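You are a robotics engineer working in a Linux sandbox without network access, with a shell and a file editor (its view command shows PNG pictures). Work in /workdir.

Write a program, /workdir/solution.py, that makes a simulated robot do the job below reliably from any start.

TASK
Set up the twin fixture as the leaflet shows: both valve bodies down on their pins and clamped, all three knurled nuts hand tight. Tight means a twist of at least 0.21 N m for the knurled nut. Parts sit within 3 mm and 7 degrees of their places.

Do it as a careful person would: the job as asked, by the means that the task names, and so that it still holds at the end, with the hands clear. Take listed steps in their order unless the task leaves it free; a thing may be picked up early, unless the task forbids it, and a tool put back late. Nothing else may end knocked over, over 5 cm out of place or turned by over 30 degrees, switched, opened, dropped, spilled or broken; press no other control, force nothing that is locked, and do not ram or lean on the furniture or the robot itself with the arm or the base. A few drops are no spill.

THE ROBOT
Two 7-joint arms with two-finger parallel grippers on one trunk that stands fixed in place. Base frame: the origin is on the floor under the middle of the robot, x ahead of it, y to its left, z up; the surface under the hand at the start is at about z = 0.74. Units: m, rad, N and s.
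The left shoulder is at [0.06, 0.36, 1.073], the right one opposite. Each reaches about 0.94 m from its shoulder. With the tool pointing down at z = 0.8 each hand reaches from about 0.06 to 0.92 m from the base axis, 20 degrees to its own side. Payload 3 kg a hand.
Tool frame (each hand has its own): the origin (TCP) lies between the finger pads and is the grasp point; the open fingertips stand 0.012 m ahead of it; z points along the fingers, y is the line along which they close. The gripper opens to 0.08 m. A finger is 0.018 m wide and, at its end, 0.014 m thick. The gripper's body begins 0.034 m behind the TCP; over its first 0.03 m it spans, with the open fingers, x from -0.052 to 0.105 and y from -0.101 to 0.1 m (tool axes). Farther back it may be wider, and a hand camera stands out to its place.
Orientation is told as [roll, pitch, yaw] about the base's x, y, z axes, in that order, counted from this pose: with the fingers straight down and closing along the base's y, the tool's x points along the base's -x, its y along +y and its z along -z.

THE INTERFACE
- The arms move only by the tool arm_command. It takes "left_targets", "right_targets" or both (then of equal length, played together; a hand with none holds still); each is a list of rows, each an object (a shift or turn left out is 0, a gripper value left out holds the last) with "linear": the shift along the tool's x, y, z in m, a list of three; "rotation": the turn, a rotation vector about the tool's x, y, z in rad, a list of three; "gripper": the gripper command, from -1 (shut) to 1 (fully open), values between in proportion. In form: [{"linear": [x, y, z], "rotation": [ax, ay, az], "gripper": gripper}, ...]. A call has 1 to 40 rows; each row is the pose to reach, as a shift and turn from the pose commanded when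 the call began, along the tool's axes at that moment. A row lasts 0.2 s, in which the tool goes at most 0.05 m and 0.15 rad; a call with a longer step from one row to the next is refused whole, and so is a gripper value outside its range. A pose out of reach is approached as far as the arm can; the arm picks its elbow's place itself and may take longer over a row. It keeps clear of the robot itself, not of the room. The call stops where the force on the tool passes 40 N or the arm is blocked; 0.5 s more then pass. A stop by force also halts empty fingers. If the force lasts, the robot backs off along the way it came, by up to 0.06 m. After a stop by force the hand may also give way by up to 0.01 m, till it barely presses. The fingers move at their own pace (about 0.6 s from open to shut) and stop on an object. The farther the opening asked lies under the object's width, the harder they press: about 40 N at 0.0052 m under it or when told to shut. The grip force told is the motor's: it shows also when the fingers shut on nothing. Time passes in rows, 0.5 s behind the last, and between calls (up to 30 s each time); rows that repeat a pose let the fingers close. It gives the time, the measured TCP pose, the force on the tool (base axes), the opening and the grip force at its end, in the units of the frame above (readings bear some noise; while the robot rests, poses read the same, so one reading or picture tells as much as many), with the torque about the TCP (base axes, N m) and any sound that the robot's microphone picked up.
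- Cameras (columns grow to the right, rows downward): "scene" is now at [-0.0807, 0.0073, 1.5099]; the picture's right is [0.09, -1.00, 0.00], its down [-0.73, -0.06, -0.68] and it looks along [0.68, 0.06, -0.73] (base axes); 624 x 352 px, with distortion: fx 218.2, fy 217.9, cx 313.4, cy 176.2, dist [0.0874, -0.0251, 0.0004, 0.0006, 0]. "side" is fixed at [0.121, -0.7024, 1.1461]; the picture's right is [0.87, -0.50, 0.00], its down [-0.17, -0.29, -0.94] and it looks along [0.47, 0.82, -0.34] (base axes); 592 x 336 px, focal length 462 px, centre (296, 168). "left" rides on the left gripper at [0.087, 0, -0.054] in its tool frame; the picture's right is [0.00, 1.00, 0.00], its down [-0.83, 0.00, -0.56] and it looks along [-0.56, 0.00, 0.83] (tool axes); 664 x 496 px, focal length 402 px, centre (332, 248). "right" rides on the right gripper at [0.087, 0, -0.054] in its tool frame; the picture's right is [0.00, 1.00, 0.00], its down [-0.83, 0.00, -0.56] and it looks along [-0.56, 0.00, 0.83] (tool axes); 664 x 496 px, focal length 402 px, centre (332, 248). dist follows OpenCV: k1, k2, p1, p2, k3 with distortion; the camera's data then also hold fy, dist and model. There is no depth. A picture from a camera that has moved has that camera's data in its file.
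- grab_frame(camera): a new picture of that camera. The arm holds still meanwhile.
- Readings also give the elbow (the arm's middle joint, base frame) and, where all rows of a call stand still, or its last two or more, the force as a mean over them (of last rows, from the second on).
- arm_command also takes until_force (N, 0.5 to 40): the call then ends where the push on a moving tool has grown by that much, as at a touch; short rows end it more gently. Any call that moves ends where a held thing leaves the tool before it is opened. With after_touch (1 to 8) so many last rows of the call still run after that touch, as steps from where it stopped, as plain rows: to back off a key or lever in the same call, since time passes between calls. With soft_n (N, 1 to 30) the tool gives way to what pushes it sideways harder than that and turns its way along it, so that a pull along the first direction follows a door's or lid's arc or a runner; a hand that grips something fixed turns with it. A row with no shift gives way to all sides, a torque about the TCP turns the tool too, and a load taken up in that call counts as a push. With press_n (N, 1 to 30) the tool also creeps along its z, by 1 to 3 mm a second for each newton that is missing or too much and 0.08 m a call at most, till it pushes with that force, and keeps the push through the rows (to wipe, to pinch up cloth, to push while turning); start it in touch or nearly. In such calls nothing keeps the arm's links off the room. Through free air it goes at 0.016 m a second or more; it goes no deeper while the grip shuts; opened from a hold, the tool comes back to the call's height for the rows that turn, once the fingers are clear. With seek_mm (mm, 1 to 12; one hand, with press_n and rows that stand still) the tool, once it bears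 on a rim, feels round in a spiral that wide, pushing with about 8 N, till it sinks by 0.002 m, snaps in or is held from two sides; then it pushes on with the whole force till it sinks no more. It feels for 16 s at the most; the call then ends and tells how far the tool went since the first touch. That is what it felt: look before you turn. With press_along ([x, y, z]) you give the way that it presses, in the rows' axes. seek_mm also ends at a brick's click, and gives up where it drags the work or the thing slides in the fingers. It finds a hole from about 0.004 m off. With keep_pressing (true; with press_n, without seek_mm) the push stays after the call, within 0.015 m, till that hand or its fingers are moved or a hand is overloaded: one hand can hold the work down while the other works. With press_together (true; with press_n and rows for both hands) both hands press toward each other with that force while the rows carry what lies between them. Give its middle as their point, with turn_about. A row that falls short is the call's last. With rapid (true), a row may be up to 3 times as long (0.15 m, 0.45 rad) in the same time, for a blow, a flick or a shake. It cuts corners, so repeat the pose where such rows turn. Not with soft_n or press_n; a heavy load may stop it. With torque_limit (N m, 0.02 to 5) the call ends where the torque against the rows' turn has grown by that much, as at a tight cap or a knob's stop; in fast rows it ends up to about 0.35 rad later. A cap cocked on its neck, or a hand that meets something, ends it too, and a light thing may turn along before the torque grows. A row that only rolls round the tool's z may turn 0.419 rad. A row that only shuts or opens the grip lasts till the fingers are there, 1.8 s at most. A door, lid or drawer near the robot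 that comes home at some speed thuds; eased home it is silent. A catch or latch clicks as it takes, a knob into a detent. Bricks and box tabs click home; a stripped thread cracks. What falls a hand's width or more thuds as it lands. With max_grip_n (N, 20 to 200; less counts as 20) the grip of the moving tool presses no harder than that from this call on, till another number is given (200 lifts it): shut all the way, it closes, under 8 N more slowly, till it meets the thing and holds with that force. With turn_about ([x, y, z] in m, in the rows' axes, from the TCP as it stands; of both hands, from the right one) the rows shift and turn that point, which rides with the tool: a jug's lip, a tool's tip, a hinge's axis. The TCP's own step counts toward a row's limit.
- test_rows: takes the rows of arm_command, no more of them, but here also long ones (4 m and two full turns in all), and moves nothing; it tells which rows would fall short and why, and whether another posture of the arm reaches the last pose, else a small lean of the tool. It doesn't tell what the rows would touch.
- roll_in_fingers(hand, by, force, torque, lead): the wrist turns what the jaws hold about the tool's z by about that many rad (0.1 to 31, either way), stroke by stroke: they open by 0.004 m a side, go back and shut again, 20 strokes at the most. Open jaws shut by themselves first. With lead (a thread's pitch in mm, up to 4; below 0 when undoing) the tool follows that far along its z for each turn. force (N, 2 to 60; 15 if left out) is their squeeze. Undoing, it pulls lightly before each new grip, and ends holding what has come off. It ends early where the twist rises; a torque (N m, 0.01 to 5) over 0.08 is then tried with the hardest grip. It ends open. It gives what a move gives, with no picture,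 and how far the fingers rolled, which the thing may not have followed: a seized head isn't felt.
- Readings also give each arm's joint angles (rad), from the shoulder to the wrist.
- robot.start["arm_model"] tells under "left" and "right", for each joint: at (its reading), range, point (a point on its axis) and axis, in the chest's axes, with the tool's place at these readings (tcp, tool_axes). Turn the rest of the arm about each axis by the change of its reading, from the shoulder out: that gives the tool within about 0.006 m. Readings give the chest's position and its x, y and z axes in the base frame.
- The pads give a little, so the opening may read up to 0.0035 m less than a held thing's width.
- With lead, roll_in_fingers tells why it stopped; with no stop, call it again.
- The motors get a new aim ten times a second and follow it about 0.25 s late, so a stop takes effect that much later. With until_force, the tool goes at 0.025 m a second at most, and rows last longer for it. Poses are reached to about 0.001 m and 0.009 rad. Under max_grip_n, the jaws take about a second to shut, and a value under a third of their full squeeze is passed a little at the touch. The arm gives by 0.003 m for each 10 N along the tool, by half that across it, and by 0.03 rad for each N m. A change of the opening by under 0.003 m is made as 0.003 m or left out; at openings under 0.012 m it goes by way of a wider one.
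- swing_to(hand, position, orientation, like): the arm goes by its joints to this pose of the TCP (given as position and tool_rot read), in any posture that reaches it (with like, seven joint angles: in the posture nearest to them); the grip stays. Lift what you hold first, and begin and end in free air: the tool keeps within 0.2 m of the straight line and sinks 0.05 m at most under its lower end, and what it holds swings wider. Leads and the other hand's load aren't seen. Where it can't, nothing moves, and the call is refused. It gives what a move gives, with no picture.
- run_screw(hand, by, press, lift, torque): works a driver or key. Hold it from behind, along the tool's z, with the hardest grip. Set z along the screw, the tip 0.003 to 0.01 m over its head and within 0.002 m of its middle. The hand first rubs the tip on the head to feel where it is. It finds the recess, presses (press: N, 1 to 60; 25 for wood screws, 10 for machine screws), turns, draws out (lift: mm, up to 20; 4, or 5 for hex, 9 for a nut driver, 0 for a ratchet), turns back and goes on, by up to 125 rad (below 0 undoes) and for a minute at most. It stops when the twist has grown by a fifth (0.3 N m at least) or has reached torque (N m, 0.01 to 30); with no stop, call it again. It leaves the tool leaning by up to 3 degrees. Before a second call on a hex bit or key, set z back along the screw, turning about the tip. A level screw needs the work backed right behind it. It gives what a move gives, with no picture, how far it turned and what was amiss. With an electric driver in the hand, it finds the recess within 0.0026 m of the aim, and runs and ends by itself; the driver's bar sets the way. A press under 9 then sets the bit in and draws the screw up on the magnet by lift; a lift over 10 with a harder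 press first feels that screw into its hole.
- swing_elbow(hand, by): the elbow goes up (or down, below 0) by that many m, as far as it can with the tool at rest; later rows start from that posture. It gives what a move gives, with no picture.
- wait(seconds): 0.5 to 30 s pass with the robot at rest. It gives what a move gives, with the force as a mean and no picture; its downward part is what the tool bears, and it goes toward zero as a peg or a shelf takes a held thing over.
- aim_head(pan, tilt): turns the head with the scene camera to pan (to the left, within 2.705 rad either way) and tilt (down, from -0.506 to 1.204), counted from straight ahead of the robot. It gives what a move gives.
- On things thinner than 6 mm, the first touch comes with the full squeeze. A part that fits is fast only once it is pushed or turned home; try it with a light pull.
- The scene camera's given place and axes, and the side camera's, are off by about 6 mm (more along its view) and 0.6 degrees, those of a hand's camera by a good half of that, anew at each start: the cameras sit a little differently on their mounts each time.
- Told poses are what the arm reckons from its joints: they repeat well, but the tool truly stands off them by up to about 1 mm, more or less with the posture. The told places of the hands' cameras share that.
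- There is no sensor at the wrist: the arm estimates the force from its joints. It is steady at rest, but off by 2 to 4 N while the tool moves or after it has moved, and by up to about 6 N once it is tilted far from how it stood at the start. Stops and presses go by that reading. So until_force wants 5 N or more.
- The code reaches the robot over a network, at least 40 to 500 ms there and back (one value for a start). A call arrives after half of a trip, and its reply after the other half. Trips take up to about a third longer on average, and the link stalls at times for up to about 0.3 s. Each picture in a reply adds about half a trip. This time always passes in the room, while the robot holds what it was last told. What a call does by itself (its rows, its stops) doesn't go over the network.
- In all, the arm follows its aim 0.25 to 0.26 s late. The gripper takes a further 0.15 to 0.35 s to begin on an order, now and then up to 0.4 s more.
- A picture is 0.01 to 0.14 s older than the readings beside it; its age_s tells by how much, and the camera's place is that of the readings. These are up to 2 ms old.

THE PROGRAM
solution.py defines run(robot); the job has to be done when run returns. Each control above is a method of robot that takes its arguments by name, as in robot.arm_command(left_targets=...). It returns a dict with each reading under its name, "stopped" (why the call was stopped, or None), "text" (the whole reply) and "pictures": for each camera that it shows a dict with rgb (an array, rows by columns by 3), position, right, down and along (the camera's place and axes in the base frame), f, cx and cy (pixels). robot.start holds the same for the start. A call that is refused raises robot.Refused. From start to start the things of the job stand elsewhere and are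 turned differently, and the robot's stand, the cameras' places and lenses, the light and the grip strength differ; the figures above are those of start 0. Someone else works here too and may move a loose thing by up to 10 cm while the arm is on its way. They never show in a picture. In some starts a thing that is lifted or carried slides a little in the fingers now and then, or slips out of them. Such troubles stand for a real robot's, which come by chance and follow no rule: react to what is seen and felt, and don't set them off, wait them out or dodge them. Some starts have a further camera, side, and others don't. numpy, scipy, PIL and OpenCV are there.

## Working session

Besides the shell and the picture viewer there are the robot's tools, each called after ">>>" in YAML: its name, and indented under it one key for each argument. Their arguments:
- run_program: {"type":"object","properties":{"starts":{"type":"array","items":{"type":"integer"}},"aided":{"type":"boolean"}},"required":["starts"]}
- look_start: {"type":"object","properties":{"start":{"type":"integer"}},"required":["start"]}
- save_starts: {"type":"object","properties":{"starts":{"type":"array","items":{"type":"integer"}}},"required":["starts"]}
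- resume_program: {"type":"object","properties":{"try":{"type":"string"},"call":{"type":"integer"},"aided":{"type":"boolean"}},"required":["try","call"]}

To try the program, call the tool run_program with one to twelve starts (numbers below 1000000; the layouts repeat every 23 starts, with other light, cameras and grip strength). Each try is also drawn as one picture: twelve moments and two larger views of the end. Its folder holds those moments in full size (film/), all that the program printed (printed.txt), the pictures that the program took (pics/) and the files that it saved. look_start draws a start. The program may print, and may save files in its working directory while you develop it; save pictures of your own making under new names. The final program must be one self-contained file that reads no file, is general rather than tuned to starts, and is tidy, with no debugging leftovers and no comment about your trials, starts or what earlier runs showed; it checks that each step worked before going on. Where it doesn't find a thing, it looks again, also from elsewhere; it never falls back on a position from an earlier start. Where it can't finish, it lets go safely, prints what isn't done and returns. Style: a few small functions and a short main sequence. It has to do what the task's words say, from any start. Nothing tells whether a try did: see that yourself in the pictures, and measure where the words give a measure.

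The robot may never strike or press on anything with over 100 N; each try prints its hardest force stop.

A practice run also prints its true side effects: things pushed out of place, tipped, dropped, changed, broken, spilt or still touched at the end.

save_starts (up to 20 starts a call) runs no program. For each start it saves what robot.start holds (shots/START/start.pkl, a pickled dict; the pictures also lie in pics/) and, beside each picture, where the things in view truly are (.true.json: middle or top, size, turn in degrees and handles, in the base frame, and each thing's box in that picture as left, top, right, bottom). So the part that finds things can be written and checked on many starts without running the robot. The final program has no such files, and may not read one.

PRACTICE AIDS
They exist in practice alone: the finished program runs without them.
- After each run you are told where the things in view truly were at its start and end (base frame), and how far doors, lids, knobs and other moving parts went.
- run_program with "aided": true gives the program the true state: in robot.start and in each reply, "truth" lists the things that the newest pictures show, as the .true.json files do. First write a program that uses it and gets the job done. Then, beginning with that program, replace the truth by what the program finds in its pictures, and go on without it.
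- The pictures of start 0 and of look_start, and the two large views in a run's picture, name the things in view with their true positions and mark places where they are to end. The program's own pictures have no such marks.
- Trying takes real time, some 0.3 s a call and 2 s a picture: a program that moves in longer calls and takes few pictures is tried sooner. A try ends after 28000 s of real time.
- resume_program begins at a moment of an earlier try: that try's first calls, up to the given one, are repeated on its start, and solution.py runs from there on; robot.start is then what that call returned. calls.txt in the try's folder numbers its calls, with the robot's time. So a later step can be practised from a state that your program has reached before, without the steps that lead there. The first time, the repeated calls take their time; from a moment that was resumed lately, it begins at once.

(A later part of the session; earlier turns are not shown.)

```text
#328 t841    in hand [-0.4 -0.   0.1] [-0.1  0.6  0. ] sc 0.75 w 29.6  true [(array([0.2, 0.2, 0.2]), 134.0, 0)]
#329 t844    feel True [ 0.4 -0.9 -0.7] F [-0.3, 0.5, 0.1]
#330 t909    roll [640.2  49.2 826.4] 18.5 7 None
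#331 t972    roll [640.   49.5 823.4] 15.708 6 None
#332 t997    roll [639.8  49.2 822.9] 2.182 3 the twist at the wrist rose to the torque asked for
#335 t1000    seated True [-0.4 -0.4 -0.1] 0.6  true [(array([ 0.4,  0. , -0.9]), -139.0, 0)]
#337 t1007 knurled nut left c0.0 w30 (0.457,-0.069,0.019) y-89 p-0 st0.508 w0.1 -> (0.640,0.154,0.093) y-60 p-0 st0.529 w0.1
#339 t1014    located [ 0.6 -0.7  0. ] 0.0deg sc 0.51 loose 1 
#343 t1022    STOP [525.8 114.8 788.2] 0.0 stopped in row 11 (left hand): the held thing left the tool; the commanded pose is now the measured one
knurled nut: stopped in row 11 (left hand): the held thing left the tool; the commanded pose is now the measured one
#351 t1037    seated False [ 0.6 -0.2  0. ] 0.12 
#351 t1037    seated False [0. 0. 0.] 0.0 
#351 t1037    seated False [-1.6  0.6 -0. ] 0.18 
#351 t1037    search -> False [(array([502.8,  48.1, 749.9]), 0.62, 1)] TRUE [([0.64, 0.05, 0.816], 0), ([0.64, -0.054, 0.816], 0)]
#352 t1037 knurled nut left c0.0 w30 (0.503,0.048,0.019) y-30 p-0 st0.466 w0.9 -> (0.640,0.154,0.093) y-75 p-0 st0.529 w-0.2
#354 t1042    located [-0.3  0.3  0. ] 0.0deg sc 0.64 loose 1 
#359 t1052    in hand [ 0.  -0.3 -0.1] [ 0.1  0.9 -0. ] sc 0.84 w 29.5 
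#360 t1055    feel False [-0.1  0.5 -0.1] F [-0.9, 1.1, 3.9]
#361 t1120    roll [640.3 153.6 831.2] 18.675 7 None
#362 t1184    roll [639.8 153.7 828.8] 15.708 6 None
#363 t1209    roll [639.4 153.9 829.2] 2.234 3 the twist at the wrist rose to the torque asked for
#366 t1211    seated True [ 0.1  0.  -0.2] 0.56 
#376 t1234    twist 0.41 |25| 33 53 50 51 56 |0|
#379 t1236    seated True [-0.1 -0.5 -0.1] 0.67  true [(array([ 0.7,  0. , -0.9]), 149.0, 0)]
#421 t1287    twist 0.34 |25| 23 20 22 22 23 17 16 18 18 15 17 16 5 5 19 26 24 24 23 28 28 25 26 30 32 39 33 35 |0| 9 |25| 11 23 34 45 48 44 |0|
#424 t1289    seated True [ 0.   0.2 -0.2] 0.66  true [(array([ 0.4,  0. , -0.9]), -156.0, 0)]
#446 t1312    twist 0.38 |25| 35 31 27 26 25 28 28 29 28 23 23 21 16 28 38 46 48 50 |0|
#449 t1314    seated True [-0.4  0.6 -0.1] 0.65 
Done: all parts are seated and the nuts are tight.
#450 t1320 end

start 5: the program ran to its end; ended at 1129 s after 316 calls; force stops 0; side effects: none; picture: runs/014_start5/film.png
truly, at the start (base frame, m): locating pin middle [0.573, 0.402, 0.757], turned -24.0 degrees; locating pin middle [0.443, 0.305, 0.757], turned -116.0 degrees; locating pin middle [0.852, 0.399, 0.757], turned 135.0 degrees; locating pin middle [0.486, 0.034, 0.757], turned 156.0 degrees; heel post middle [0.472, 0.264, 0.764], turned -78.0 degrees; valve body middle [0.488, 0.521, 0.75], turned -81.0 degrees; strap clamp middle [0.549, -0.435, 0.746], turned -175.0 degrees; heel post middle [0.483, 0.078, 0.764], turned -115.0 degrees; valve body middle [0.76, 0.526, 0.75], turned -132.0 degrees; strap clamp middle [0.54, -0.305, 0.746], turned 110.0 degrees; bridge clamp middle [0.532, 0.037, 0.748], turned -101.0 degrees; thick washer middle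 [0.784, -0.195, 0.763], turned -67.0 degrees; thick washer middle [0.808, -0.25, 0.763], turned -67.0 degrees; thick washer middle [0.832, -0.305, 0.763], turned -67.0 degrees; knurled nut middle [0.817, -0.389, 0.749], turned 164.0 degrees; knurled nut middle [0.518, -0.102, 0.749], turned -123.0 degrees
truly, at the end (base frame, m): locating pin middle [0.64, 0.122, 0.765], turned -54.0 degrees; locating pin middle [0.64, 0.022, 0.765], turned -88.0 degrees; locating pin middle [0.64, 0.078, 0.765], turned 89.0 degrees; locating pin middle [0.64, -0.022, 0.765], turned 141.0 degrees; heel post middle [0.64, 0.184, 0.772], turned -92.0 degrees; valve body middle [0.64, -0.001, 0.78], turned -90.0 degrees; strap clamp middle [0.64, -0.061, 0.796], turned 90.0 degrees; heel post middle [0.64, -0.084, 0.772], turned -127.0 degrees; valve body middle [0.64, 0.1, 0.78], turned 90.0 degrees; strap clamp middle [0.64, 0.161, 0.796], turned -90.0 degrees; bridge clamp middle [0.639, 0.049, 0.793], turned -91.0 degrees; thick washer middle [0.64, 0.154, 0.804], turned -31.0 degrees; thick washer middle [0.64, 0.049, 0.804], turned 38.0 degrees; thick washer middle [0.64, -0.055, 0.804], turned 0.0 degrees; knurled nut middle [0.64, -0.054, 0.816], turned -129.0 degrees; knurled nut middle [0.64, 0.154, 0.816], turned -6.0 degrees
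0.3,  0.8, -1.2]), -31.0, 0)]
#212 t484 knurled nut right c0.0 w30 (0.817,-0.389,0.019) y45 p-0 st0.678 w0.0 -> (0.640,-0.055,0.094) y75 p-0 st0.568 w0.0
#214 t492    located [0.1 0.2 0. ] 0.0deg sc 0.68 loose 3  true [(array([-0.3, -0. , -1.1]), 164.0, 0)]
#219 t502    in hand [-0.  0. -0.] [-0.   0.8  0. ] sc 0.86 w 29.4  true [(array([-0.2,  0.9, -0.4]), -167.0, 0)]
#220 t506    feel True [-0.3 -0.5 -0.6] F [0.9, -0.3, -0.3]
#221 t572    roll [639.7 -54.4 830.1] 18.85 7 None
#222 t636    roll [639.8 -54.4 827. ] 15.533 6 None
#223 t663    roll [639.5 -54.  826.7] 2.601 3 the twist at the wrist rose to the torque asked for
#226 t666    seated True [-0.3  0.  -0.1] 0.59  true [(array([ 0.3,  0.8, -1.1]), -115.0, 0)]
#227 t666 knurled nut right c0.0 w30 (0.633,-0.305,0.019) y45 p-0 st0.499 w-0.1 -> (0.640,0.049,0.094) y75 p-0 st0.622 w-0.1
#229 t671    located [ 0.1 -0.7  0. ] 0.0deg sc 0.68 loose 2 
#234 t683    in hand [0.  0.2 0. ] [-0.1  0.8 -0. ] sc 0.83 w 28.8 
#235 t686    feel False [-0.  -0.6 -0.9] F [1.5, -1.0, -0.8]
#236 t750    roll [639.6  50.1 829.9] 18.5 7 None
#237 t813    roll [640.   49.8 826.4] 15.708 6 None
#238 t838    roll [639.9  49.8 825.9] 1.937 3 the twist at the wrist rose to the torque asked for
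#241 t841    seated True [-0.7 -0.1 -0.2] 0.63 
#243 t849 knurled nut left c0.1 w30 (0.518,-0.102,0.019) y-119 p-0 st0.573 w-0.5 -> (0.640,0.153,0.094) y-60 p-0 st0.529 w0.1
#245 t857    located [-0.5 -0.1  0. ] 0.0deg sc 0.59 loose 1  true [(array([ 0.3,  0.1, -1.1]), -123.0, 0)]
#250 t868    in hand [ 0.4 -0.1  0.3] [0.  0.3 0. ] sc 0.81 w 29.4  true [(array([-0.1,  0.5, -0. ]), -64.0, 0)]
#251 t872    feel True [ 0.4  0.2 -0.4] F [0.2, 0.2, 2.7]
#252 t938    roll [640.4 153.7 830.9] 18.85 7 None
#253 t1002    roll [640.4 153.7 829.1] 15.708 6 None
#254 t1028    roll [640.2 153.5 829. ] 1.536 3 the twist at the wrist rose to the torque asked for
#257 t1032    seated True [ 0.7  0.4 -0.2] 0.63  true [(array([ 0.3,  0.8, -1.1]), 7.0, 0)]
#274 t1062    twist 0.35 |37| 33 20 31 32 25 24 32 31 31 28 43 44 |0|
#277 t1065    seated True [-0.3 -0.3 -0.2] 0.52  true [(array([ 0.3,  0.8, -1.1]), -130.0, 0)]
#288 t1091    twist 0.37 |37| 43 45 35 28 40 29 |0|
#291 t1094    seated True [ 0.1  0.2 -0.2] 0.6 
#312 t1120    twist 0.36 |37| 27 16 19 22 17 29 23 20 25 32 21 29 32 33 35 40 48 |0|
#315 t1123    seated True [ 0.   0.6 -0.2] 0.64  true [(array([ 0.3,  0.8, -1.1]), -6.0, 0)]
Done: all parts are seated and the nuts are tight.
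#316 t1129 end

start 7: the program ran to its end; ended at 1158 s after 433 calls; force stops 0; side effects: fx pin3 on the floor; picture: runs/014_start7/film.png
truly, at the start (base frame, m): locating pin middle [0.562, 0.437, 0.757], turned 114.0 degrees; locating pin middle [0.516, 0.505, 0.757], turned 126.0 degrees; locating pin middle [0.769, 0.303, 0.757], turned 61.0 degrees; locating pin middle [0.543, 0.158, 0.749], turned -87.0 degrees; heel post middle [0.78, 0.499, 0.764], turned -142.0 degrees; valve body middle [0.488, 0.342, 0.75], turned 59.0 degrees; strap clamp middle [0.551, -0.088, 0.746], turned -142.0 degrees; heel post middle [0.775, 0.181, 0.764], turned -159.0 degrees; valve body middle [0.566, 0.635, 0.75], turned 136.0 degrees; strap clamp middle [0.679, -0.194, 0.746], turned -108.0 degrees; bridge clamp middle [0.596, -0.371, 0.748], turned -147.0 degrees; thick washer middle [0.758, 0.015, 0.763], turned -87.0 degrees; thick washer middle [0.761, -0.045, 0.763], turned -87.0 degrees; thick washer middle [0.764, -0.105, 0.763], turned -87.0 degrees; knurled nut middle [0.548, -0.219, 0.749], turned -127.0 degrees; knurled nut middle [0.511, -0.008, 0.749], turned 153.0 degrees
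truly, at the end (base frame, m): locating pin middle [0.64, 0.078, 0.765], turned 54.0 degrees; locating pin middle [0.64, 0.178, 0.765], turned 50.0 degrees; locating pin middle [0.751, -1.069, 0.009], turned 133.0 degrees; locating pin middle [0.64, 0.122, 0.765], turned 139.0 degrees; heel post middle [0.78, 0.499, 0.764], turned -142.0 degrees; valve body middle [0.488, 0.342, 0.75], turned 59.0 degrees; strap clamp middle [0.551, -0.088, 0.746], turned -142.0 degrees; heel post middle [0.775, 0.181, 0.764], turned -159.0 degrees; valve body middle [0.566, 0.635, 0.75], turned 136.0 degrees; strap clamp middle [0.679, -0.194, 0.746], turned -108.0 degrees; bridge clamp middle [0.596, -0.371, 0.748], turned -147.0 degrees; thick washer middle [0.758, 0.015, 0.763], turned -87.0 degrees; thick washer middle [0.761, -0.045, 0.763], turned -87.0 degrees; thick washer middle [0.764, -0.105, 0.763], turned -87.0 degrees; knurled nut middle [0.548, -0.219, 0.749], turned -127.0 degrees; knurled nut middle [0.511, -0.008, 0.749], turned 153.0 degrees
([0.64, 0.178, 0.765], 0), ([0.751, -1.069, 0.009], 90), ([0.64, 0.122, 0.765], 0)]
#247 t638    seated False [0. 0. 0.] 0.0 
#247 t638    seated False [0. 0. 0.] 0.0 
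#247 t638    seated False [0. 0. 0.] 0.0 
#264 t676    search -> False [] TRUE [([0.64, 0.078, 0.765], 0), ([0.64, 0.178, 0.765], 0), ([0.751, -1.069, 0.009], 90), ([0.64, 0.122, 0.765], 0)]
#271 t707    seated False [0. 0. 0.] 0.0 
#271 t707    seated False [0. 0. 0.] 0.0 
#271 t707    seated False [0. 0. 0.] 0.0 
#288 t746    search -> False [] TRUE [([0.64, 0.078, 0.765], 0), ([0.64, 0.178, 0.765], 0), ([0.751, -1.069, 0.009], 90), ([0.64, 0.122, 0.765], 0)]
#295 t775    seated False [0. 0. 0.] 0.0 
#295 t775    seated False [0. 0. 0.] 0.0 
#295 t775    seated False [0. 0. 0.] 0.0 
#312 t814    search -> False [] TRUE [([0.64, 0.078, 0.765], 0), ([0.64, 0.178, 0.765], 0), ([0.751, -1.069, 0.009], 90), ([0.64, 0.122, 0.765], 0)]
#319 t841    seated False [0. 0. 0.] 0.0 
#319 t841    seated False [0. 0. 0.] 0.0 
#319 t841    seated False [0. 0. 0.] 0.0 
#336 t880    search -> False [] TRUE [([0.64, 0.078, 0.765], 0), ([0.64, 0.178, 0.765], 0), ([0.751, -1.069, 0.009], 90), ([0.64, 0.122, 0.765], 0)]
#343 t905    seated False [0. 0. 0.] 0.0 
#343 t905    seated False [0. 0. 0.] 0.0 
#343 t905    seated False [0. 0. 0.] 0.0 
#360 t944    search -> False [] TRUE [([0.64, 0.078, 0.765], 0), ([0.64, 0.178, 0.765], 0), ([0.751, -1.069, 0.009], 90), ([0.64, 0.122, 0.765], 0)]
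#367 t972    seated False [0. 0. 0.] 0.0 
#367 t972    seated False [0. 0. 0.] 0.0 
#367 t972    seated False [0. 0. 0.] 0.0 
#384 t1010    search -> False [] TRUE [([0.64, 0.078, 0.765], 0), ([0.64, 0.178, 0.765], 0), ([0.751, -1.069, 0.009], 90), ([0.64, 0.122, 0.765], 0)]
#391 t1036    seated False [0. 0. 0.] 0.0 
#391 t1036    seated False [0. 0. 0.] 0.0 
#391 t1036    seated False [0. 0. 0.] 0.0 
#408 t1075    search -> False [] TRUE [([0.64, 0.078, 0.765], 0), ([0.64, 0.178, 0.765], 0), ([0.751, -1.069, 0.009], 90), ([0.64, 0.122, 0.765], 0)]
#415 t1104    seated False [0. 0. 0.] 0.0 
#415 t1104    seated False [0. 0. 0.] 0.0 
#415 t1104    seated False [0. 0. 0.] 0.0 
#432 t1143    search -> False [] TRUE [([0.64, 0.078, 0.765], 0), ([0.64, 0.178, 0.765], 0), ([0.751, -1.069, 0.009], 90), ([0.64, 0.122, 0.765], 0)]
Not done, still to be seated: locating pin, valve body, valve body, heel post, heel post, bridge clamp, strap clamp, strap clamp, washer, washer, washer, knurled nut, knurled nut, knurled nut
#433 t1158 end

start 9: the program ran to its end; ended at 1184 s after 384 calls; force stops 0; side effects: none; picture: runs/014_start9/film.png
truly, at the start (base frame, m): locating pin middle [0.817, 0.299, 0.757], turned -76.0 degrees; locating pin middle [0.598, 0.197, 0.757], turned 122.0 degrees; locating pin middle [0.769, 0.485, 0.757], turned 141.0 degrees; locating pin middle [0.852, 0.381, 0.757], turned 110.0 degrees; heel post middle [0.52, 0.163, 0.764], turned -110.0 degrees; valve body middle [0.79, 0.195, 0.75], turned 71.0 degrees; strap clamp middle [0.565, 0.088, 0.746], turned -97.0 degrees; heel post middle [0.485, 0.254, 0.764], turned 159.0 degrees; valve body middle [0.537, 0.455, 0.75], turned -102.0 degrees; strap clamp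 middle [0.516, -0.374, 0.746], turned 0.0 degrees; bridge clamp middle [0.854, -0.41, 0.748], turned -158.0 degrees; thick washer middle [0.761, -0.169, 0.763], turned -63.0 degrees; thick washer middle [0.789, -0.222, 0.763], turned -63.0 degrees; thick washer middle [0.816, -0.275, 0.763], turned -63.0 degrees; knurled nut middle [0.567, -0.266, 0.749], turned -158.0 degrees; knurled nut middle [0.783, 0.07, 0.749], turned 150.0 degrees
truly, at the end (base frame, m): locating pin middle [0.69, 0.122, 0.765], turned 129.0 degrees; locating pin middle [0.69, -0.022, 0.765], turned 91.0 degrees; locating pin middle [0.69, 0.078, 0.765], turned 96.0 degrees; locating pin middle [0.69, 0.022, 0.765], turned 153.0 degrees; heel post middle [0.69, -0.084, 0.772], turned -124.0 degrees; valve body middle [0.69, -0.001, 0.78], turned 90.0 degrees; strap clamp middle [0.691, 0.161, 0.796], turned -90.0 degrees; heel post middle [0.69, 0.184, 0.772], turned 144.0 degrees; valve body middle [0.69, 0.1, 0.78], turned 90.0 degrees; strap clamp middle [0.69, -0.061, 0.796], turned 90.0 degrees; bridge clamp middle [0.691, 0.05, 0.793], turned -91.0 degrees; thick washer middle [0.69, 0.153, 0.804], turned -134.0 degrees; thick washer middle [0.69, 0.049, 0.804], turned -80.0 degrees; knurled nut middle [0.69, 0.05, 0.816], turned -84.0 degrees; knurled nut middle [0.69, 0.154, 0.816], turned -45.0 degrees; knurled nut middle [0.69, -0.054, 0.816], turned -163.0 degrees
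t c0.0 w30 (0.668,-0.316,0.018) y29 p-0 st0.532 w-0.3 -> (0.691,-0.053,0.093) y75 p-0 st0.614 w0.1
#277 t574    located [0.2 0.5 0. ] 0.0deg sc 0.57 loose 3  true [(array([-0.9, -1.1, -0.6]), 104.0, 0)]
#282 t584    in hand [0.1 0.5 0.1] [-0.   0.9  0. ] sc 0.86 w 28.8 
#283 t586    feel False [-0.6 -0.9 -0.4] F [-1.9, -1.0, 3.8]
#284 t650    roll [689.7 -53.9 827.2] 18.675 7 None
#285 t712    roll [690.  -53.5 823.6] 15.708 6 None
#286 t736    roll [689.8 -53.7 823.1] 1.955 3 the twist at the wrist rose to the torque asked for
#289 t739    seated True [-0.5  0.2 -0.2] 0.53 
#290 t739 knurled nut right c0.0 w30 (0.568,-0.265,0.018) y61 p-0 st0.442 w0.1 -> (0.691,0.051,0.093) y75 p-0 st0.665 w-0.1
#292 t743    located [0.2 0.2 0. ] 0.0deg sc 0.69 loose 2  true [(array([-1. , -1.2, -0.6]), -158.0, 0)]
#297 t754    in hand [0.2 0.6 0.3] [-0.   0.5 -0. ] sc 0.77 w 29.2  true [(array([-0.5, -1.1, -0.5]), -144.0, 0)]
#298 t756    feel False [-0.8 -0.8 -0.7] F [-1.7, -0.9, 6.5]
#299 t821    roll [689.7  50.1 827.1] 18.326 7 None
#300 t884    roll [689.6  50.5 823.3] 15.708 6 None
#301 t908    roll [689.8  50.2 823. ] 1.937 3 the twist at the wrist rose to the torque asked for
#304 t911    seated True [-0.7 -0.  -0.2] 0.6  true [(array([-0.5, -0.8, -0.6]), -83.0, 0)]
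#306 t918 knurled nut left c1.5 w30 (0.785,0.071,0.018) y-165 p-0 st0.701 w-1.7 -> (0.691,0.155,0.093) y-60 p-0 st0.576 w0.1
#308 t926    located [-2.3 -0.8  0. ] 0.0deg sc 0.47 loose 1  true [(array([ 0.5,  0.1, -0.6]), 150.0, 0)]
#313 t936    in hand [0.5 1.2 1.3] [-0.   1.3 -0. ] sc 0.55 w 28.8  true [(array([-0.8, -2. , -0.4]), -105.0, 1)]
#314 t940    feel True [0.7 0.6 0.7] F [1.2, 0.3, 3.2]
#315 t1003    roll [690.4 155.4 827.7] 18.85 7 None
#316 t1064    roll [690.7 154.9 824.7] 15.708 6 None
#317 t1089    roll [690.  154.9 824.1] 1.484 3 the twist at the wrist rose to the torque asked for
#320 t1092    seated True [ 0.3 -0.3 -0.2] 0.58  true [(array([-0.5, -0.8, -0.6]), -34.0, 0)]
#335 t1109    twist 0.36 |27| 30 27 11 21 15 32 36 36 24 42 46 |0|
#338 t1112    seated True [ 0.6 -0.4  0. ] 0.68 
#347 t1135    twist 0.35 |26| 58 56 48 46 |0|
#350 t1137    seated True [-0.4 -0.2 -0.1] 0.58  true [(array([-0.5, -0.8, -0.6]), -84.0, 0)]
#380 t1175    twist 0.34 |27| 22 33 19 19 27 26 39 19 35 22 45 23 10 2 13 0 11 3 9 22 26 38 42 47 31 |0|
#383 t1178    seated True [ 0.6 -0.  -0.1] 0.71  true [(array([-0.5, -0.8, -0.6]), -45.0, 0)]
Done: all parts are seated and the nuts are tight.
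#384 t1184 end

start 11: the program ran to its end; ended at 1074 s after 358 calls; force stops 0; side effects: none; picture: runs/014_start11/film.png
truly, at the start (base frame, m): locating pin middle [0.712, 0.304, 0.757], turned 53.0 degrees; locating pin middle [0.64, 0.337, 0.749], turned 113.0 degrees; locating pin middle [0.785, 0.01, 0.757], turned -120.0 degrees; locating pin middle [0.547, 0.442, 0.757], turned 171.0 degrees; heel post middle [0.803, 0.222, 0.764], turned -37.0 degrees; valve body middle [0.572, 0.201, 0.75], turned -69.0 degrees; strap clamp middle [0.527, -0.078, 0.746], turned 121.0 degrees; heel post middle [0.801, 0.442, 0.764], turned 17.0 degrees; valve body middle [0.789, 0.14, 0.75], turned -131.0 degrees; strap clamp middle [0.592, -0.175, 0.746], turned 135.0 degrees; bridge clamp middle [0.498, 0.13, 0.748], turned -92.0 degrees; thick washer middle [0.838, -0.147, 0.763], turned -96.0 degrees; thick washer middle [0.832, -0.207, 0.763], turned -96.0 degrees; thick washer middle [0.825, -0.267, 0.763], turned -96.0 degrees; knurled nut middle [0.749, -0.236, 0.749], turned 81.0 degrees; knurled nut middle [0.599, -0.323, 0.749], turned -122.0 degrees
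truly, at the end (base frame, m): locating pin middle [0.69, 0.072, 0.765], turned 39.0 degrees; locating pin middle [0.69, 0.172, 0.765], turned -94.0 degrees; locating pin middle [0.69, 0.028, 0.765], turned -135.0 degrees; locating pin middle [0.69, 0.128, 0.765], turned 114.0 degrees; heel post middle [0.69, -0.034, 0.772], turned -84.0 degrees; valve body middle [0.69, 0.15, 0.78], turned -90.0 degrees; strap clamp middle [0.69, 0.211, 0.796], turned -90.0 degrees; heel post middle [0.69, 0.234, 0.772], turned -15.0 degrees; valve body middle [0.69, 0.049, 0.78], turned -90.0 degrees; strap clamp middle [0.691, -0.01, 0.796], turned 90.0 degrees; bridge clamp middle [0.691, 0.1, 0.793], turned -89.0 degrees; thick washer middle [0.69, 0.099, 0.804], turned -35.0 degrees; thick washer middle [0.69, 0.204, 0.804], turned -28.0 degrees; thick washer middle [0.69, -0.005, 0.804], turned -141.0 degrees; knurled nut middle [0.69, 0.204, 0.816], turned -115.0 degrees; knurled nut middle [0.69, 0.1, 0.816], turned -71.0 degrees
0.018) y47 p-0 st0.464 w-0.0 -> (0.690,0.100,0.093) y75 p-0 st0.693 w-0.1
#266 t644    located [-0.8  0.6  0. ] 0.0deg sc 0.65 loose 2  true [(array([ 2. ,  0.1, -0.6]), -122.0, 0)]
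#271 t656    in hand [-0.2  0.2 -0. ] [ 0.   0.7 -0. ] sc 0.86 w 29.2  true [(array([ 0.1,  1. , -0.2]), -94.0, 0)]
#272 t659    feel False [ 0.7  0.6 -0.5] F [-2.9, -2.5, 2.4]
#273 t720    roll [689.7 100.9 828.2] 18.326 7 None
#274 t780    roll [689.7 100.5 825.5] 15.533 6 None
#275 t807    roll [690.5  99.  824.2] 2.88 3 the twist at the wrist rose to the torque asked for
#278 t809    seated True [-0.1  1.1 -0.2] 0.67  true [(array([-0. ,  0.3, -0.6]), -65.0, 0)]
#279 t809    test: right hand would fall short: row 8, 9 (row 8: joint 7 at its end (1 is at the shoulder); short by 0.047 m and 2.147 rad; another posture of the arm reaches the last pose)
#281 t809 knurled nut STOPOVER right c1.5 w30 (0.748,-0.237,0.018) y14 p-0 st0.621 w-0.7 -> (0.530,0.220,0.018) y120 p-0 st0.668 w0.4
#283 t819    located [-0.6  0.8  0. ] 0.0deg sc 0.55 loose 1  true [(array([ 1.3,  0.1, -0.6]), 81.0, 0)]
#288 t831    in hand [-0.1 -0.2 -0. ] [0.  0.8 0. ] sc 0.77 w 29.2  true [(array([-0.2,  0.9, -0.1]), -172.0, 0)]
#289 t833    feel False [ 0.6  0.2 -0.1] F [-3.2, -2.0, 4.8]
#293 t845 knurled nut left c0.0 w30 (0.530,0.220,0.018) y-45 p-0 st0.417 w0.3 -> (0.690,0.204,0.093) y-60 p-0 st0.562 w-0.0
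#295 t850    located [-1.1 -0.2  0. ] 0.0deg sc 0.56 loose 1  true [(array([-0.1,  0.2, -0.6]), -172.0, 0)]
#300 t859    in hand [-0.5 -0.3  0.1] [-0.1  0.7  0. ] sc 0.81 w 29.2  true [(array([ 0.1,  0.3, -0.4]), 173.0, 0)]
#301 t862    feel True [-0.8  0.4  0.1] F [-0.5, -1.2, 1.9]
#302 t926    roll [689.8 204.6 829.9] 18.675 7 None
#303 t986    roll [690.2 203.9 826.5] 15.708 6 None
#304 t1009    roll [690.2 204.4 826.2] 1.518 3 the twist at the wrist rose to the torque asked for
#307 t1011    seated True [-0.4 -0.1 -0. ] 0.67  true [(array([-0.2,  0.3, -0.6]), -113.0, 0)]
#318 t1026    twist 0.34 |21| 25 33 37 35 36 32 34 |0|
#321 t1028    seated True [ 0.   0.1 -0.1] 0.69  true [(array([ 0.2,  0.3, -0.6]), 22.0, 0)]
#335 t1045    twist 0.34 |21| 21 18 32 29 43 34 23 27 41 38 |0|
#338 t1047    seated True [-0.4 -0.  -0.2] 0.55  true [(array([-0. ,  0.3, -0.6]), -71.0, 0)]
#354 t1066    twist 0.34 |21| 19 19 17 2 12 21 32 35 25 40 35 39 |0|
#357 t1068    seated True [-0.5 -0.  -0.1] 0.64  true [(array([-0.2,  0.3, -0.6]), -115.0, 0)]
Done: all parts are seated and the nuts are tight.
#358 t1074 end

start 14: the program ran to its end; ended at 1185 s after 370 calls; force stops 0; side effects: none; picture: runs/014_start14/film.png
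truly, at the start (base frame, m): locating pin middle [0.502, 0.386, 0.757], turned 177.0 degrees; locating pin middle [0.77, 0.588, 0.757], turned -165.0 degrees; locating pin middle [0.761, 0.165, 0.757], turned 6.0 degrees; locating pin middle [0.761, 0.344, 0.757], turned -86.0 degrees; heel post middle [0.765, 0.527, 0.764], turned -87.0 degrees; valve body middle [0.518, 0.264, 0.75], turned 106.0 degrees; strap clamp middle [0.815, -0.192, 0.746], turned 101.0 degrees; heel post middle [0.894, 0.58, 0.764], turned -85.0 degrees; valve body middle [0.454, 0.539, 0.75], turned 75.0 degrees; strap clamp middle [0.484, 0.111, 0.746], turned 13.0 degrees; bridge clamp middle [0.607, -0.08, 0.748], turned -53.0 degrees; thick washer middle [0.674, -0.07, 0.763], turned -91.0 degrees; thick washer middle [0.673, -0.13, 0.763], turned -91.0 degrees; thick washer middle [0.672, -0.19, 0.763], turned -91.0 degrees; knurled nut middle [0.751, -0.225, 0.749], turned 145.0 degrees; knurled nut middle [0.536, -0.07, 0.749], turned -58.0 degrees
truly, at the end (base frame, m): locating pin middle [0.64, 0.178, 0.765], turned 144.0 degrees; locating pin middle [0.64, 0.222, 0.765], turned 165.0 degrees; locating pin middle [0.64, 0.078, 0.765], turned -9.0 degrees; locating pin middle [0.64, 0.122, 0.765], turned -114.0 degrees; heel post middle [0.64, 0.016, 0.772], turned -130.0 degrees; valve body middle [0.64, 0.1, 0.78], turned 90.0 degrees; strap clamp middle [0.64, 0.04, 0.796], turned 90.0 degrees; heel post middle [0.64, 0.284, 0.772], turned -147.0 degrees; valve body middle [0.64, 0.199, 0.78], turned 90.0 degrees; strap clamp middle [0.64, 0.261, 0.796], turned -90.0 degrees; bridge clamp middle [0.639, 0.15, 0.793], turned -89.0 degrees; thick washer middle [0.64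, 0.254, 0.804], turned -63.0 degrees; thick washer middle [0.64, 0.15, 0.804], turned -107.0 degrees; thick washer middle [0.639, 0.045, 0.804], turned -105.0 degrees; knurled nut middle [0.64, 0.046, 0.816], turned -133.0 degrees; knurled nut middle [0.64, 0.15, 0.816], turned 16.0 degrees
 3  true [(array([-0. , -0.3,  0.1]), 145.0, 0)]
#216 t505    in hand [ 0.1  0.3 -0. ] [0.  0.9 0. ] sc 0.90 w 29.0  true [(array([-0.9, -0.2,  0.2]), -173.0, 0)]
#217 t508    feel False [ 0.6  0.5 -0.9] F [-0.6, -1.0, 2.9]
#218 t574    roll [640.   45.6 827.4] 18.5 7 None
#219 t640    roll [639.8  45.5 823.3] 15.708 6 None
#220 t667    roll [639.9  45.9 823.1] 1.955 3 the twist at the wrist rose to the torque asked for
#223 t670    seated True [-0.3 -0.2 -0.2] 0.57  true [(array([-0.3, -0.4,  0.1]), -115.0, 0)]
#225 t678 knurled nut left c0.0 w30 (0.537,-0.071,0.018) y-90 p-0 st0.565 w-0.1 -> (0.640,0.150,0.092) y-60 p-0 st0.530 w0.1
#227 t686    located [0.5 0.9 0. ] 0.0deg sc 0.65 loose 2  true [(array([-1.1, -0.4,  0.1]), -58.0, 0)]
#232 t697    in hand [ 0.6 -0.6  0.4] [ 0.1  0.1 -0. ] sc 0.72 w 29.4  true [(array([-0.9, -0.1,  0.5]), -28.0, 0)]
#233 t700    feel True [-0.2 -0.3 -0.6] F [0.9, 0.7, 1.2]
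#234 t768    roll [639.9 150.  827.4] 18.151 7 None
#235 t836    roll [639.7 149.8 823.6] 15.533 6 None
#236 t862    roll [640.  149.8 823.2] 2.374 3 the twist at the wrist rose to the torque asked for
#239 t865    seated True [ 0.8  0.6 -0.1] 0.65  true [(array([-0.4, -0.4,  0.1]), 34.0, 0)]
#240 t865 knurled nut left c0.0 w30 (0.465,0.028,0.018) y-89 p-0 st0.450 w-0.1 -> (0.640,0.254,0.092) y-60 p-0 st0.503 w-0.1
#242 t870    located [ 0.4 -0.2  0. ] 0.0deg sc 0.49 loose 1  true [(array([-0.8, -0.4,  0.1]), 99.0, 0)]
#247 t882    in hand [0.1 0.2 0.2] [-0.   0.4 -0. ] sc 0.83 w 29.0 
#248 t885    feel True [-0.3 -0.4 -0.3] F [1.1, -0.9, 0.4]
#249 t952    roll [639.8 253.7 828.9] 17.977 7 None
#250 t1016    roll [640.1 253.7 825.9] 15.708 6 None
#251 t1042    roll [640.2 254.7 825.8] 2.374 3 the twist at the wrist rose to the torque asked for
#254 t1045    seated True [ 0.6  0.3 -0.1] 0.68 
#274 t1071    twist 0.37 |44| 18 21 19 30 38 32 32 27 19 17 30 29 38 35 42 50 |0|
#277 t1073    seated True [ 0.3  0.7 -0.2] 0.71  true [(array([-0.3, -0.4,  0.1]), -134.0, 0)]
#307 t1110    twist 0.35 |44| 7 1 0 -3 -7 -3 -5 9 7 16 18 25 26 24 35 29 24 29 19 11 23 36 31 42 41 40 |0|
#310 t1113    seated True [ 0.6  0.8 -0.2] 0.62  true [(array([-0.4, -0.4,  0.1]), 16.0, 0)]
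#366 t1176    twist 0.39 |44| 2 2 6 19 16 -2 13 16 16 30 12 26 10 13 16 38 22 28 25 28 17 21 4 7 7 8 -1 -2 |0| -7 |44| 18 17 17 11 6 2 10 1 8 -1 11 13 28 25 18 34 34 34 46 34 49 |0|
#369 t1179    seated True [ 0.5  0.8 -0.1] 0.65 
Done: all parts are seated and the nuts are tight.
#370 t1184 end

start 17: the program ran to its end; ended at 1331 s after 413 calls; force stops 0; side effects: none; picture: runs/014_start17/film.png
truly, at the start (base frame, m): locating pin middle [0.88, 0.368, 0.757], turned 114.0 degrees; locating pin middle [0.831, 0.021, 0.757], turned 110.0 degrees; locating pin middle [0.865, 0.132, 0.757], turned -2.0 degrees; locating pin middle [0.611, 0.437, 0.757], turned -163.0 degrees; heel post middle [0.592, 0.075, 0.764], turned -28.0 degrees; valve body middle [0.597, 0.302, 0.75], turned 0.0 degrees; strap clamp middle [0.612, -0.205, 0.746], turned -102.0 degrees; heel post middle [0.606, -0.061, 0.764], turned -166.0 degrees; valve body middle [0.629, 0.149, 0.75], turned 158.0 degrees; strap clamp middle [0.707, -0.541, 0.746], turned -143.0 degrees; bridge clamp middle [0.573, -0.391, 0.748], turned -96.0 degrees; thick washer middle [0.822, -0.329, 0.763], turned -125.0 degrees; thick washer middle [0.788, -0.378, 0.763], turned -125.0 degrees; thick washer middle [0.754, -0.428, 0.763], turned -125.0 degrees; knurled nut middle [0.554, -0.101, 0.749], turned 134.0 degrees; knurled nut middle [0.628, -0.347, 0.749], turned 70.0 degrees
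truly, at the end (base frame, m): locating pin middle [0.74, -0.022, 0.765], turned 58.0 degrees; locating pin middle [0.74, 0.022, 0.765], turned 96.0 degrees; locating pin middle [0.74, -0.078, 0.765], turned -31.0 degrees; locating pin middle [0.74, -0.122, 0.765], turned -164.0 degrees; heel post middle [0.74, 0.084, 0.772], turned -14.0 degrees; valve body middle [0.741, 0.0, 0.78], turned -90.0 degrees; strap clamp middle [0.74, -0.161, 0.796], turned 91.0 degrees; heel post middle [0.74, -0.184, 0.772], turned -151.0 degrees; valve body middle [0.74, -0.101, 0.78], turned 89.0 degrees; strap clamp middle [0.74, 0.062, 0.796], turned -90.0 degrees; bridge clamp middle [0.74, -0.05, 0.793], turned -90.0 degrees; thick washer middle [0.74, 0.053, 0.804], turned -34.0 degrees; thick washer middle [0.74, -0.051, 0.804], turned -74.0 degrees; thick washer middle [0.74, -0.154, 0.804], turned -123.0 degrees; knurled nut middle [0.74, -0.05, 0.816], turned 140.0 degrees; knurled nut middle [0.74, -0.154, 0.816], turned 120.0 degrees
rray([ 0.1, -0.3,  0.3]), 83.0, 0)]
#309 t684    feel False [-1.  -0.4 -1.1] F [-1.7, -1.5, 4.0]
#310 t750    roll [ 739.8 -154.8  827.8] 18.5 7 None
#311 t815    roll [ 740.  -154.3  824.3] 15.708 6 None
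#312 t840    roll [ 740.6 -154.4  823.6] 1.937 3 the twist at the wrist rose to the torque asked for
#315 t842    seated True [-1.   0.  -0.2] 0.63  true [(array([ 0.5, -0.1, -0.9]), 139.0, 0)]
#316 t842 knurled nut right c0.0 w30 (0.553,-0.101,0.019) y74 p-0 st0.482 w0.0 -> (0.739,-0.050,0.093) y75 p-0 st0.660 w0.1
#318 t847    located [-0.5 -0.1  0. ] 0.0deg sc 0.73 loose 2  true [(array([ 1. , -0.1, -0.9]), 134.0, 0)]
#323 t857    in hand [0.2 0.2 0.2] [ 0.1  0.6 -0. ] sc 0.80 w 29.6  true [(array([ 0.8, -0. , -0.7]), 135.0, 0)]
#324 t860    feel False [-0.6 -0.5 -0.9] F [-1.3, -1.2, 5.4]
#325 t926    roll [740.  -51.8 830.3] 18.5 7 None
#326 t991    roll [740.1 -50.9 826.8] 15.708 6 None
#327 t1028    roll [739.7 -51.4 826. ] 3.211 4 the twist at the wrist rose to the torque asked for
#330 t1030    seated True [-0.4 -0.7 -0.2] 0.59  true [(array([ 0.6, -0.1, -0.9]), 146.0, 0)]
#331 t1030 knurled nut STOPOVER right c6.0 w30 (0.828,-0.102,0.019) y180 p5 st0.715 w2.0 -> (0.619,0.150,0.019) y120 p5 st0.681 w0.6
#333 t1039    located [-0.4  0.1  0. ] 0.0deg sc 0.67 loose 1 
#338 t1050    in hand [ 0.3 -0.3  0. ] [-0.   0.5 -0. ] sc 0.77 w 29.3 
#339 t1053    feel False [-0.6 -0.1 -0.4] F [-1.4, -0.1, 4.4]
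#343 t1064 knurled nut left c0.0 w30 (0.619,0.150,0.019) y-60 p-0 st0.521 w0.1 -> (0.739,0.054,0.093) y-75 p-0 st0.658 w-0.1
#345 t1070    located [ 0.  -0.2  0. ] 0.0deg sc 0.62 loose 1 
#350 t1079    in hand [-0.4  0.2  0.1] [ 0.   0.7 -0. ] sc 0.82 w 29.3 
#351 t1082    feel True [ 0.4 -0.4 -0.2] F [0.6, 0.2, -0.3]
#352 t1148    roll [740.   53.8 829.9] 18.5 7 None
#353 t1211    roll [739.9  54.2 826.5] 15.708 6 None
#354 t1236    roll [739.9  53.7 826.1] 1.937 3 the twist at the wrist rose to the torque asked for
#357 t1239    seated True [-0.1  0.2 -0.1] 0.69 
#379 t1274    twist 0.35 |33| 14 16 20 19 13 13 20 16 28 25 32 30 39 28 26 44 42 |0|
#382 t1277    seated True [-0.6 -0.3 -0.1] 0.59  true [(array([ 0.5, -0.1, -0.9]), 120.0, 0)]
#395 t1294    twist 0.34 |32| 3 3 26 30 32 40 38 30 37 |0|
#398 t1296    seated True [-0.6 -0.5 -0.2] 0.57  true [(array([ 0.6, -0.1, -0.9]), 140.0, 0)]
#409 t1321    twist 0.41 |32| 26 39 42 47 44 47 |0|
#412 t1324    seated True [-0.3  0.3 -0.1] 0.72 
Done: all parts are seated and the nuts are tight.
#413 t1331 end

start 21: the program ran to its end; ended at 1278 s after 472 calls; force stops 0; side effects: none; picture: runs/014_start21/film.png
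truly, at the start (base frame, m): locating pin middle [0.835, -0.106, 0.757], turned -57.0 degrees; locating pin middle [0.613, 0.143, 0.757], turned -31.0 degrees; locating pin middle [0.584, -0.082, 0.757], turned -136.0 degrees; locating pin middle [0.868, 0.088, 0.757], turned -82.0 degrees; heel post middle [0.569, 0.407, 0.764], turned 138.0 degrees; valve body middle [0.624, 0.316, 0.75], turned -70.0 degrees; strap clamp middle [0.636, -0.382, 0.746], turned -91.0 degrees; heel post middle [0.703, 0.165, 0.764], turned 25.0 degrees; valve body middle [0.58, 0.005, 0.75], turned -151.0 degrees; strap clamp middle [0.606, -0.249, 0.746], turned -90.0 degrees; bridge clamp middle [0.785, -0.53, 0.748], turned -5.0 degrees; thick washer middle [0.84, -0.243, 0.763], turned -86.0 degrees; thick washer middle [0.845, -0.303, 0.763], turned -86.0 degrees; thick washer middle [0.849, -0.363, 0.763], turned -86.0 degrees; knurled nut middle [0.759, -0.272, 0.749], turned -24.0 degrees; knurled nut middle [0.594, -0.176, 0.749], turned -154.0 degrees
truly, at the end (base frame, m): locating pin middle [0.74, -0.122, 0.765], turned -128.0 degrees; locating pin middle [0.74, -0.022, 0.765], turned -30.0 degrees; locating pin middle [0.74, -0.078, 0.765], turned -137.0 degrees; locating pin middle [0.74, 0.022, 0.765], turned -142.0 degrees; heel post middle [0.74, 0.084, 0.772], turned 109.0 degrees; valve body middle [0.741, 0.0, 0.78], turned -90.0 degrees; strap clamp middle [0.74, 0.062, 0.796], turned -88.0 degrees; heel post middle [0.74, -0.184, 0.772], turned 51.0 degrees; valve body middle [0.741, -0.1, 0.78], turned -90.0 degrees; strap clamp middle [0.74, -0.162, 0.796], turned 90.0 degrees; bridge clamp middle [0.739, -0.05, 0.793], turned 89.0 degrees; thick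 washer middle [0.741, 0.054, 0.804], turned -26.0 degrees; thick washer middle [0.74, -0.05, 0.804], turned -17.0 degrees; thick washer middle [0.74, -0.154, 0.804], turned 34.0 degrees; knurled nut middle [0.74, -0.154, 0.816], turned 26.0 degrees; knurled nut middle [0.74, 0.054, 0.816], turned -83.0 degrees
t632    roll [ 739.1 -154.6  828.5] 18.5 7 None
#280 t696    roll [ 739.3 -154.1  825.5] 15.708 6 None
#281 t722    roll [ 739.4 -153.9  825.1] 2.356 3 the twist at the wrist rose to the torque asked for
#284 t724    seated True [-0.2  0.3 -0.1] 0.59  true [(array([-0.1,  0.3, -1.6]), 26.0, 0)]
#285 t724 knurled nut right c0.1 w30 (0.657,-0.194,0.019) y17 p-0 st0.543 w-0.8 -> (0.740,-0.050,0.094) y75 p-0 st0.661 w0.1
#287 t728    located [-0.3 -0.3  0. ] 0.0deg sc 0.65 loose 3 
#292 t738    in hand [-0.  -0.1 -0.2] [ 0.1  1.1 -0. ] sc 0.86 w 28.8 
#293 t741    feel True [-0.3 -1.1 -0.3] F [0.9, -0.5, 1.9]
#294 t808    roll [739.2 -49.5 829.7] 18.5 7 None
#295 t872    roll [739.2 -49.6 825.7] 15.708 6 None
#296 t897    roll [738.9 -50.  825.2] 1.518 3 the twist at the wrist rose to the torque asked for
#299 t900    seated True [-0.1 -0.4 -0.1] 0.57 
#301 t907 knurled nut left c0.0 w30 (0.594,-0.174,0.019) y-134 p-0 st0.676 w-0.8 -> (0.741,0.054,0.094) y-75 p-0 st0.659 w-0.1
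#303 t915    located [-0.1 -2.1  0. ] 0.0deg sc 0.58 loose 2  true [(array([-0.3,  0.1, -1.6]), -154.0, 0)]
#308 t925    in hand [ 0.3 -0.4  0. ] [-0.1  0.9 -0. ] sc 0.90 w 28.8  true [(array([-0.4, -0. , -1. ]), -94.0, 0)]
#309 t928    feel False [ 0.1  0.  -0.3] F [0.0, 2.0, 5.9]
#310 t994    roll [740.9  53.8 830.9] 18.5 7 None
#311 t1057    roll [740.6  54.  828. ] 15.708 6 None
#312 t1084    roll [740.3  53.7 827.8] 2.356 3 the twist at the wrist rose to the torque asked for
#315 t1086    seated True [-0.3  0.1 -0.2] 0.59  true [(array([-0.7,  0.3, -1.6]), -52.0, 0)]
#326 t1109    twist 0.40 |34| 49 49 33 27 45 35 |0|
#329 t1111    seated True [-0.2 -0.3 -0.1] 0.6  true [(array([-0.1,  0.3, -1.6]), 26.0, 0)]
#339 t1124    twist 0.40 |35| 36 36 36 43 51 39 |0|
#342 t1127    seated True [ 0.2 -0.6 -0.1] 0.6 
#438 t1225    twist 0.23 |35| 17 12 15 15 22 19 19 29 22 27 19 13 14 14 14 4 2 -10 -9 1 1 2 4 -7 -6 11 15 17 |0| -25 |35| -11 -16 -5 2 3 6 11 20 14 17 21 28 22 21 29 13 20 3 -3 -13 -15 -17 -19 -32 -26 -37 -34 -41 |0| -26 |35| -15 -14 -14 -27 -16 -10 -29 -29 -35 -25 -27 -7 -3 12 7 30 21 17 15 25 15 14 17 18 13 17 12 14 |0| -28
#439 t1240    roll [740.5  53.4 826.7] 0.332 2 the twist at the wrist rose to the torque asked for
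#468 t1270    twist 0.34 |35| 12 23 17 16 14 1 0 -2 -5 3 -6 -5 -8 -13 -14 -8 11 21 33 40 44 36 31 |0|
#471 t1272    seated True [-0.2  0.8 -0.1] 0.64  true [(array([-0.7,  0.3, -1.6]), -83.0, 0)]
Done: all parts are seated and the nuts are tight.
#472 t1278 end

start 2: the program ran to its end; ended at 1689 s after 534 calls; force stops 0; side effects: none; picture: runs/014_start2/film.png
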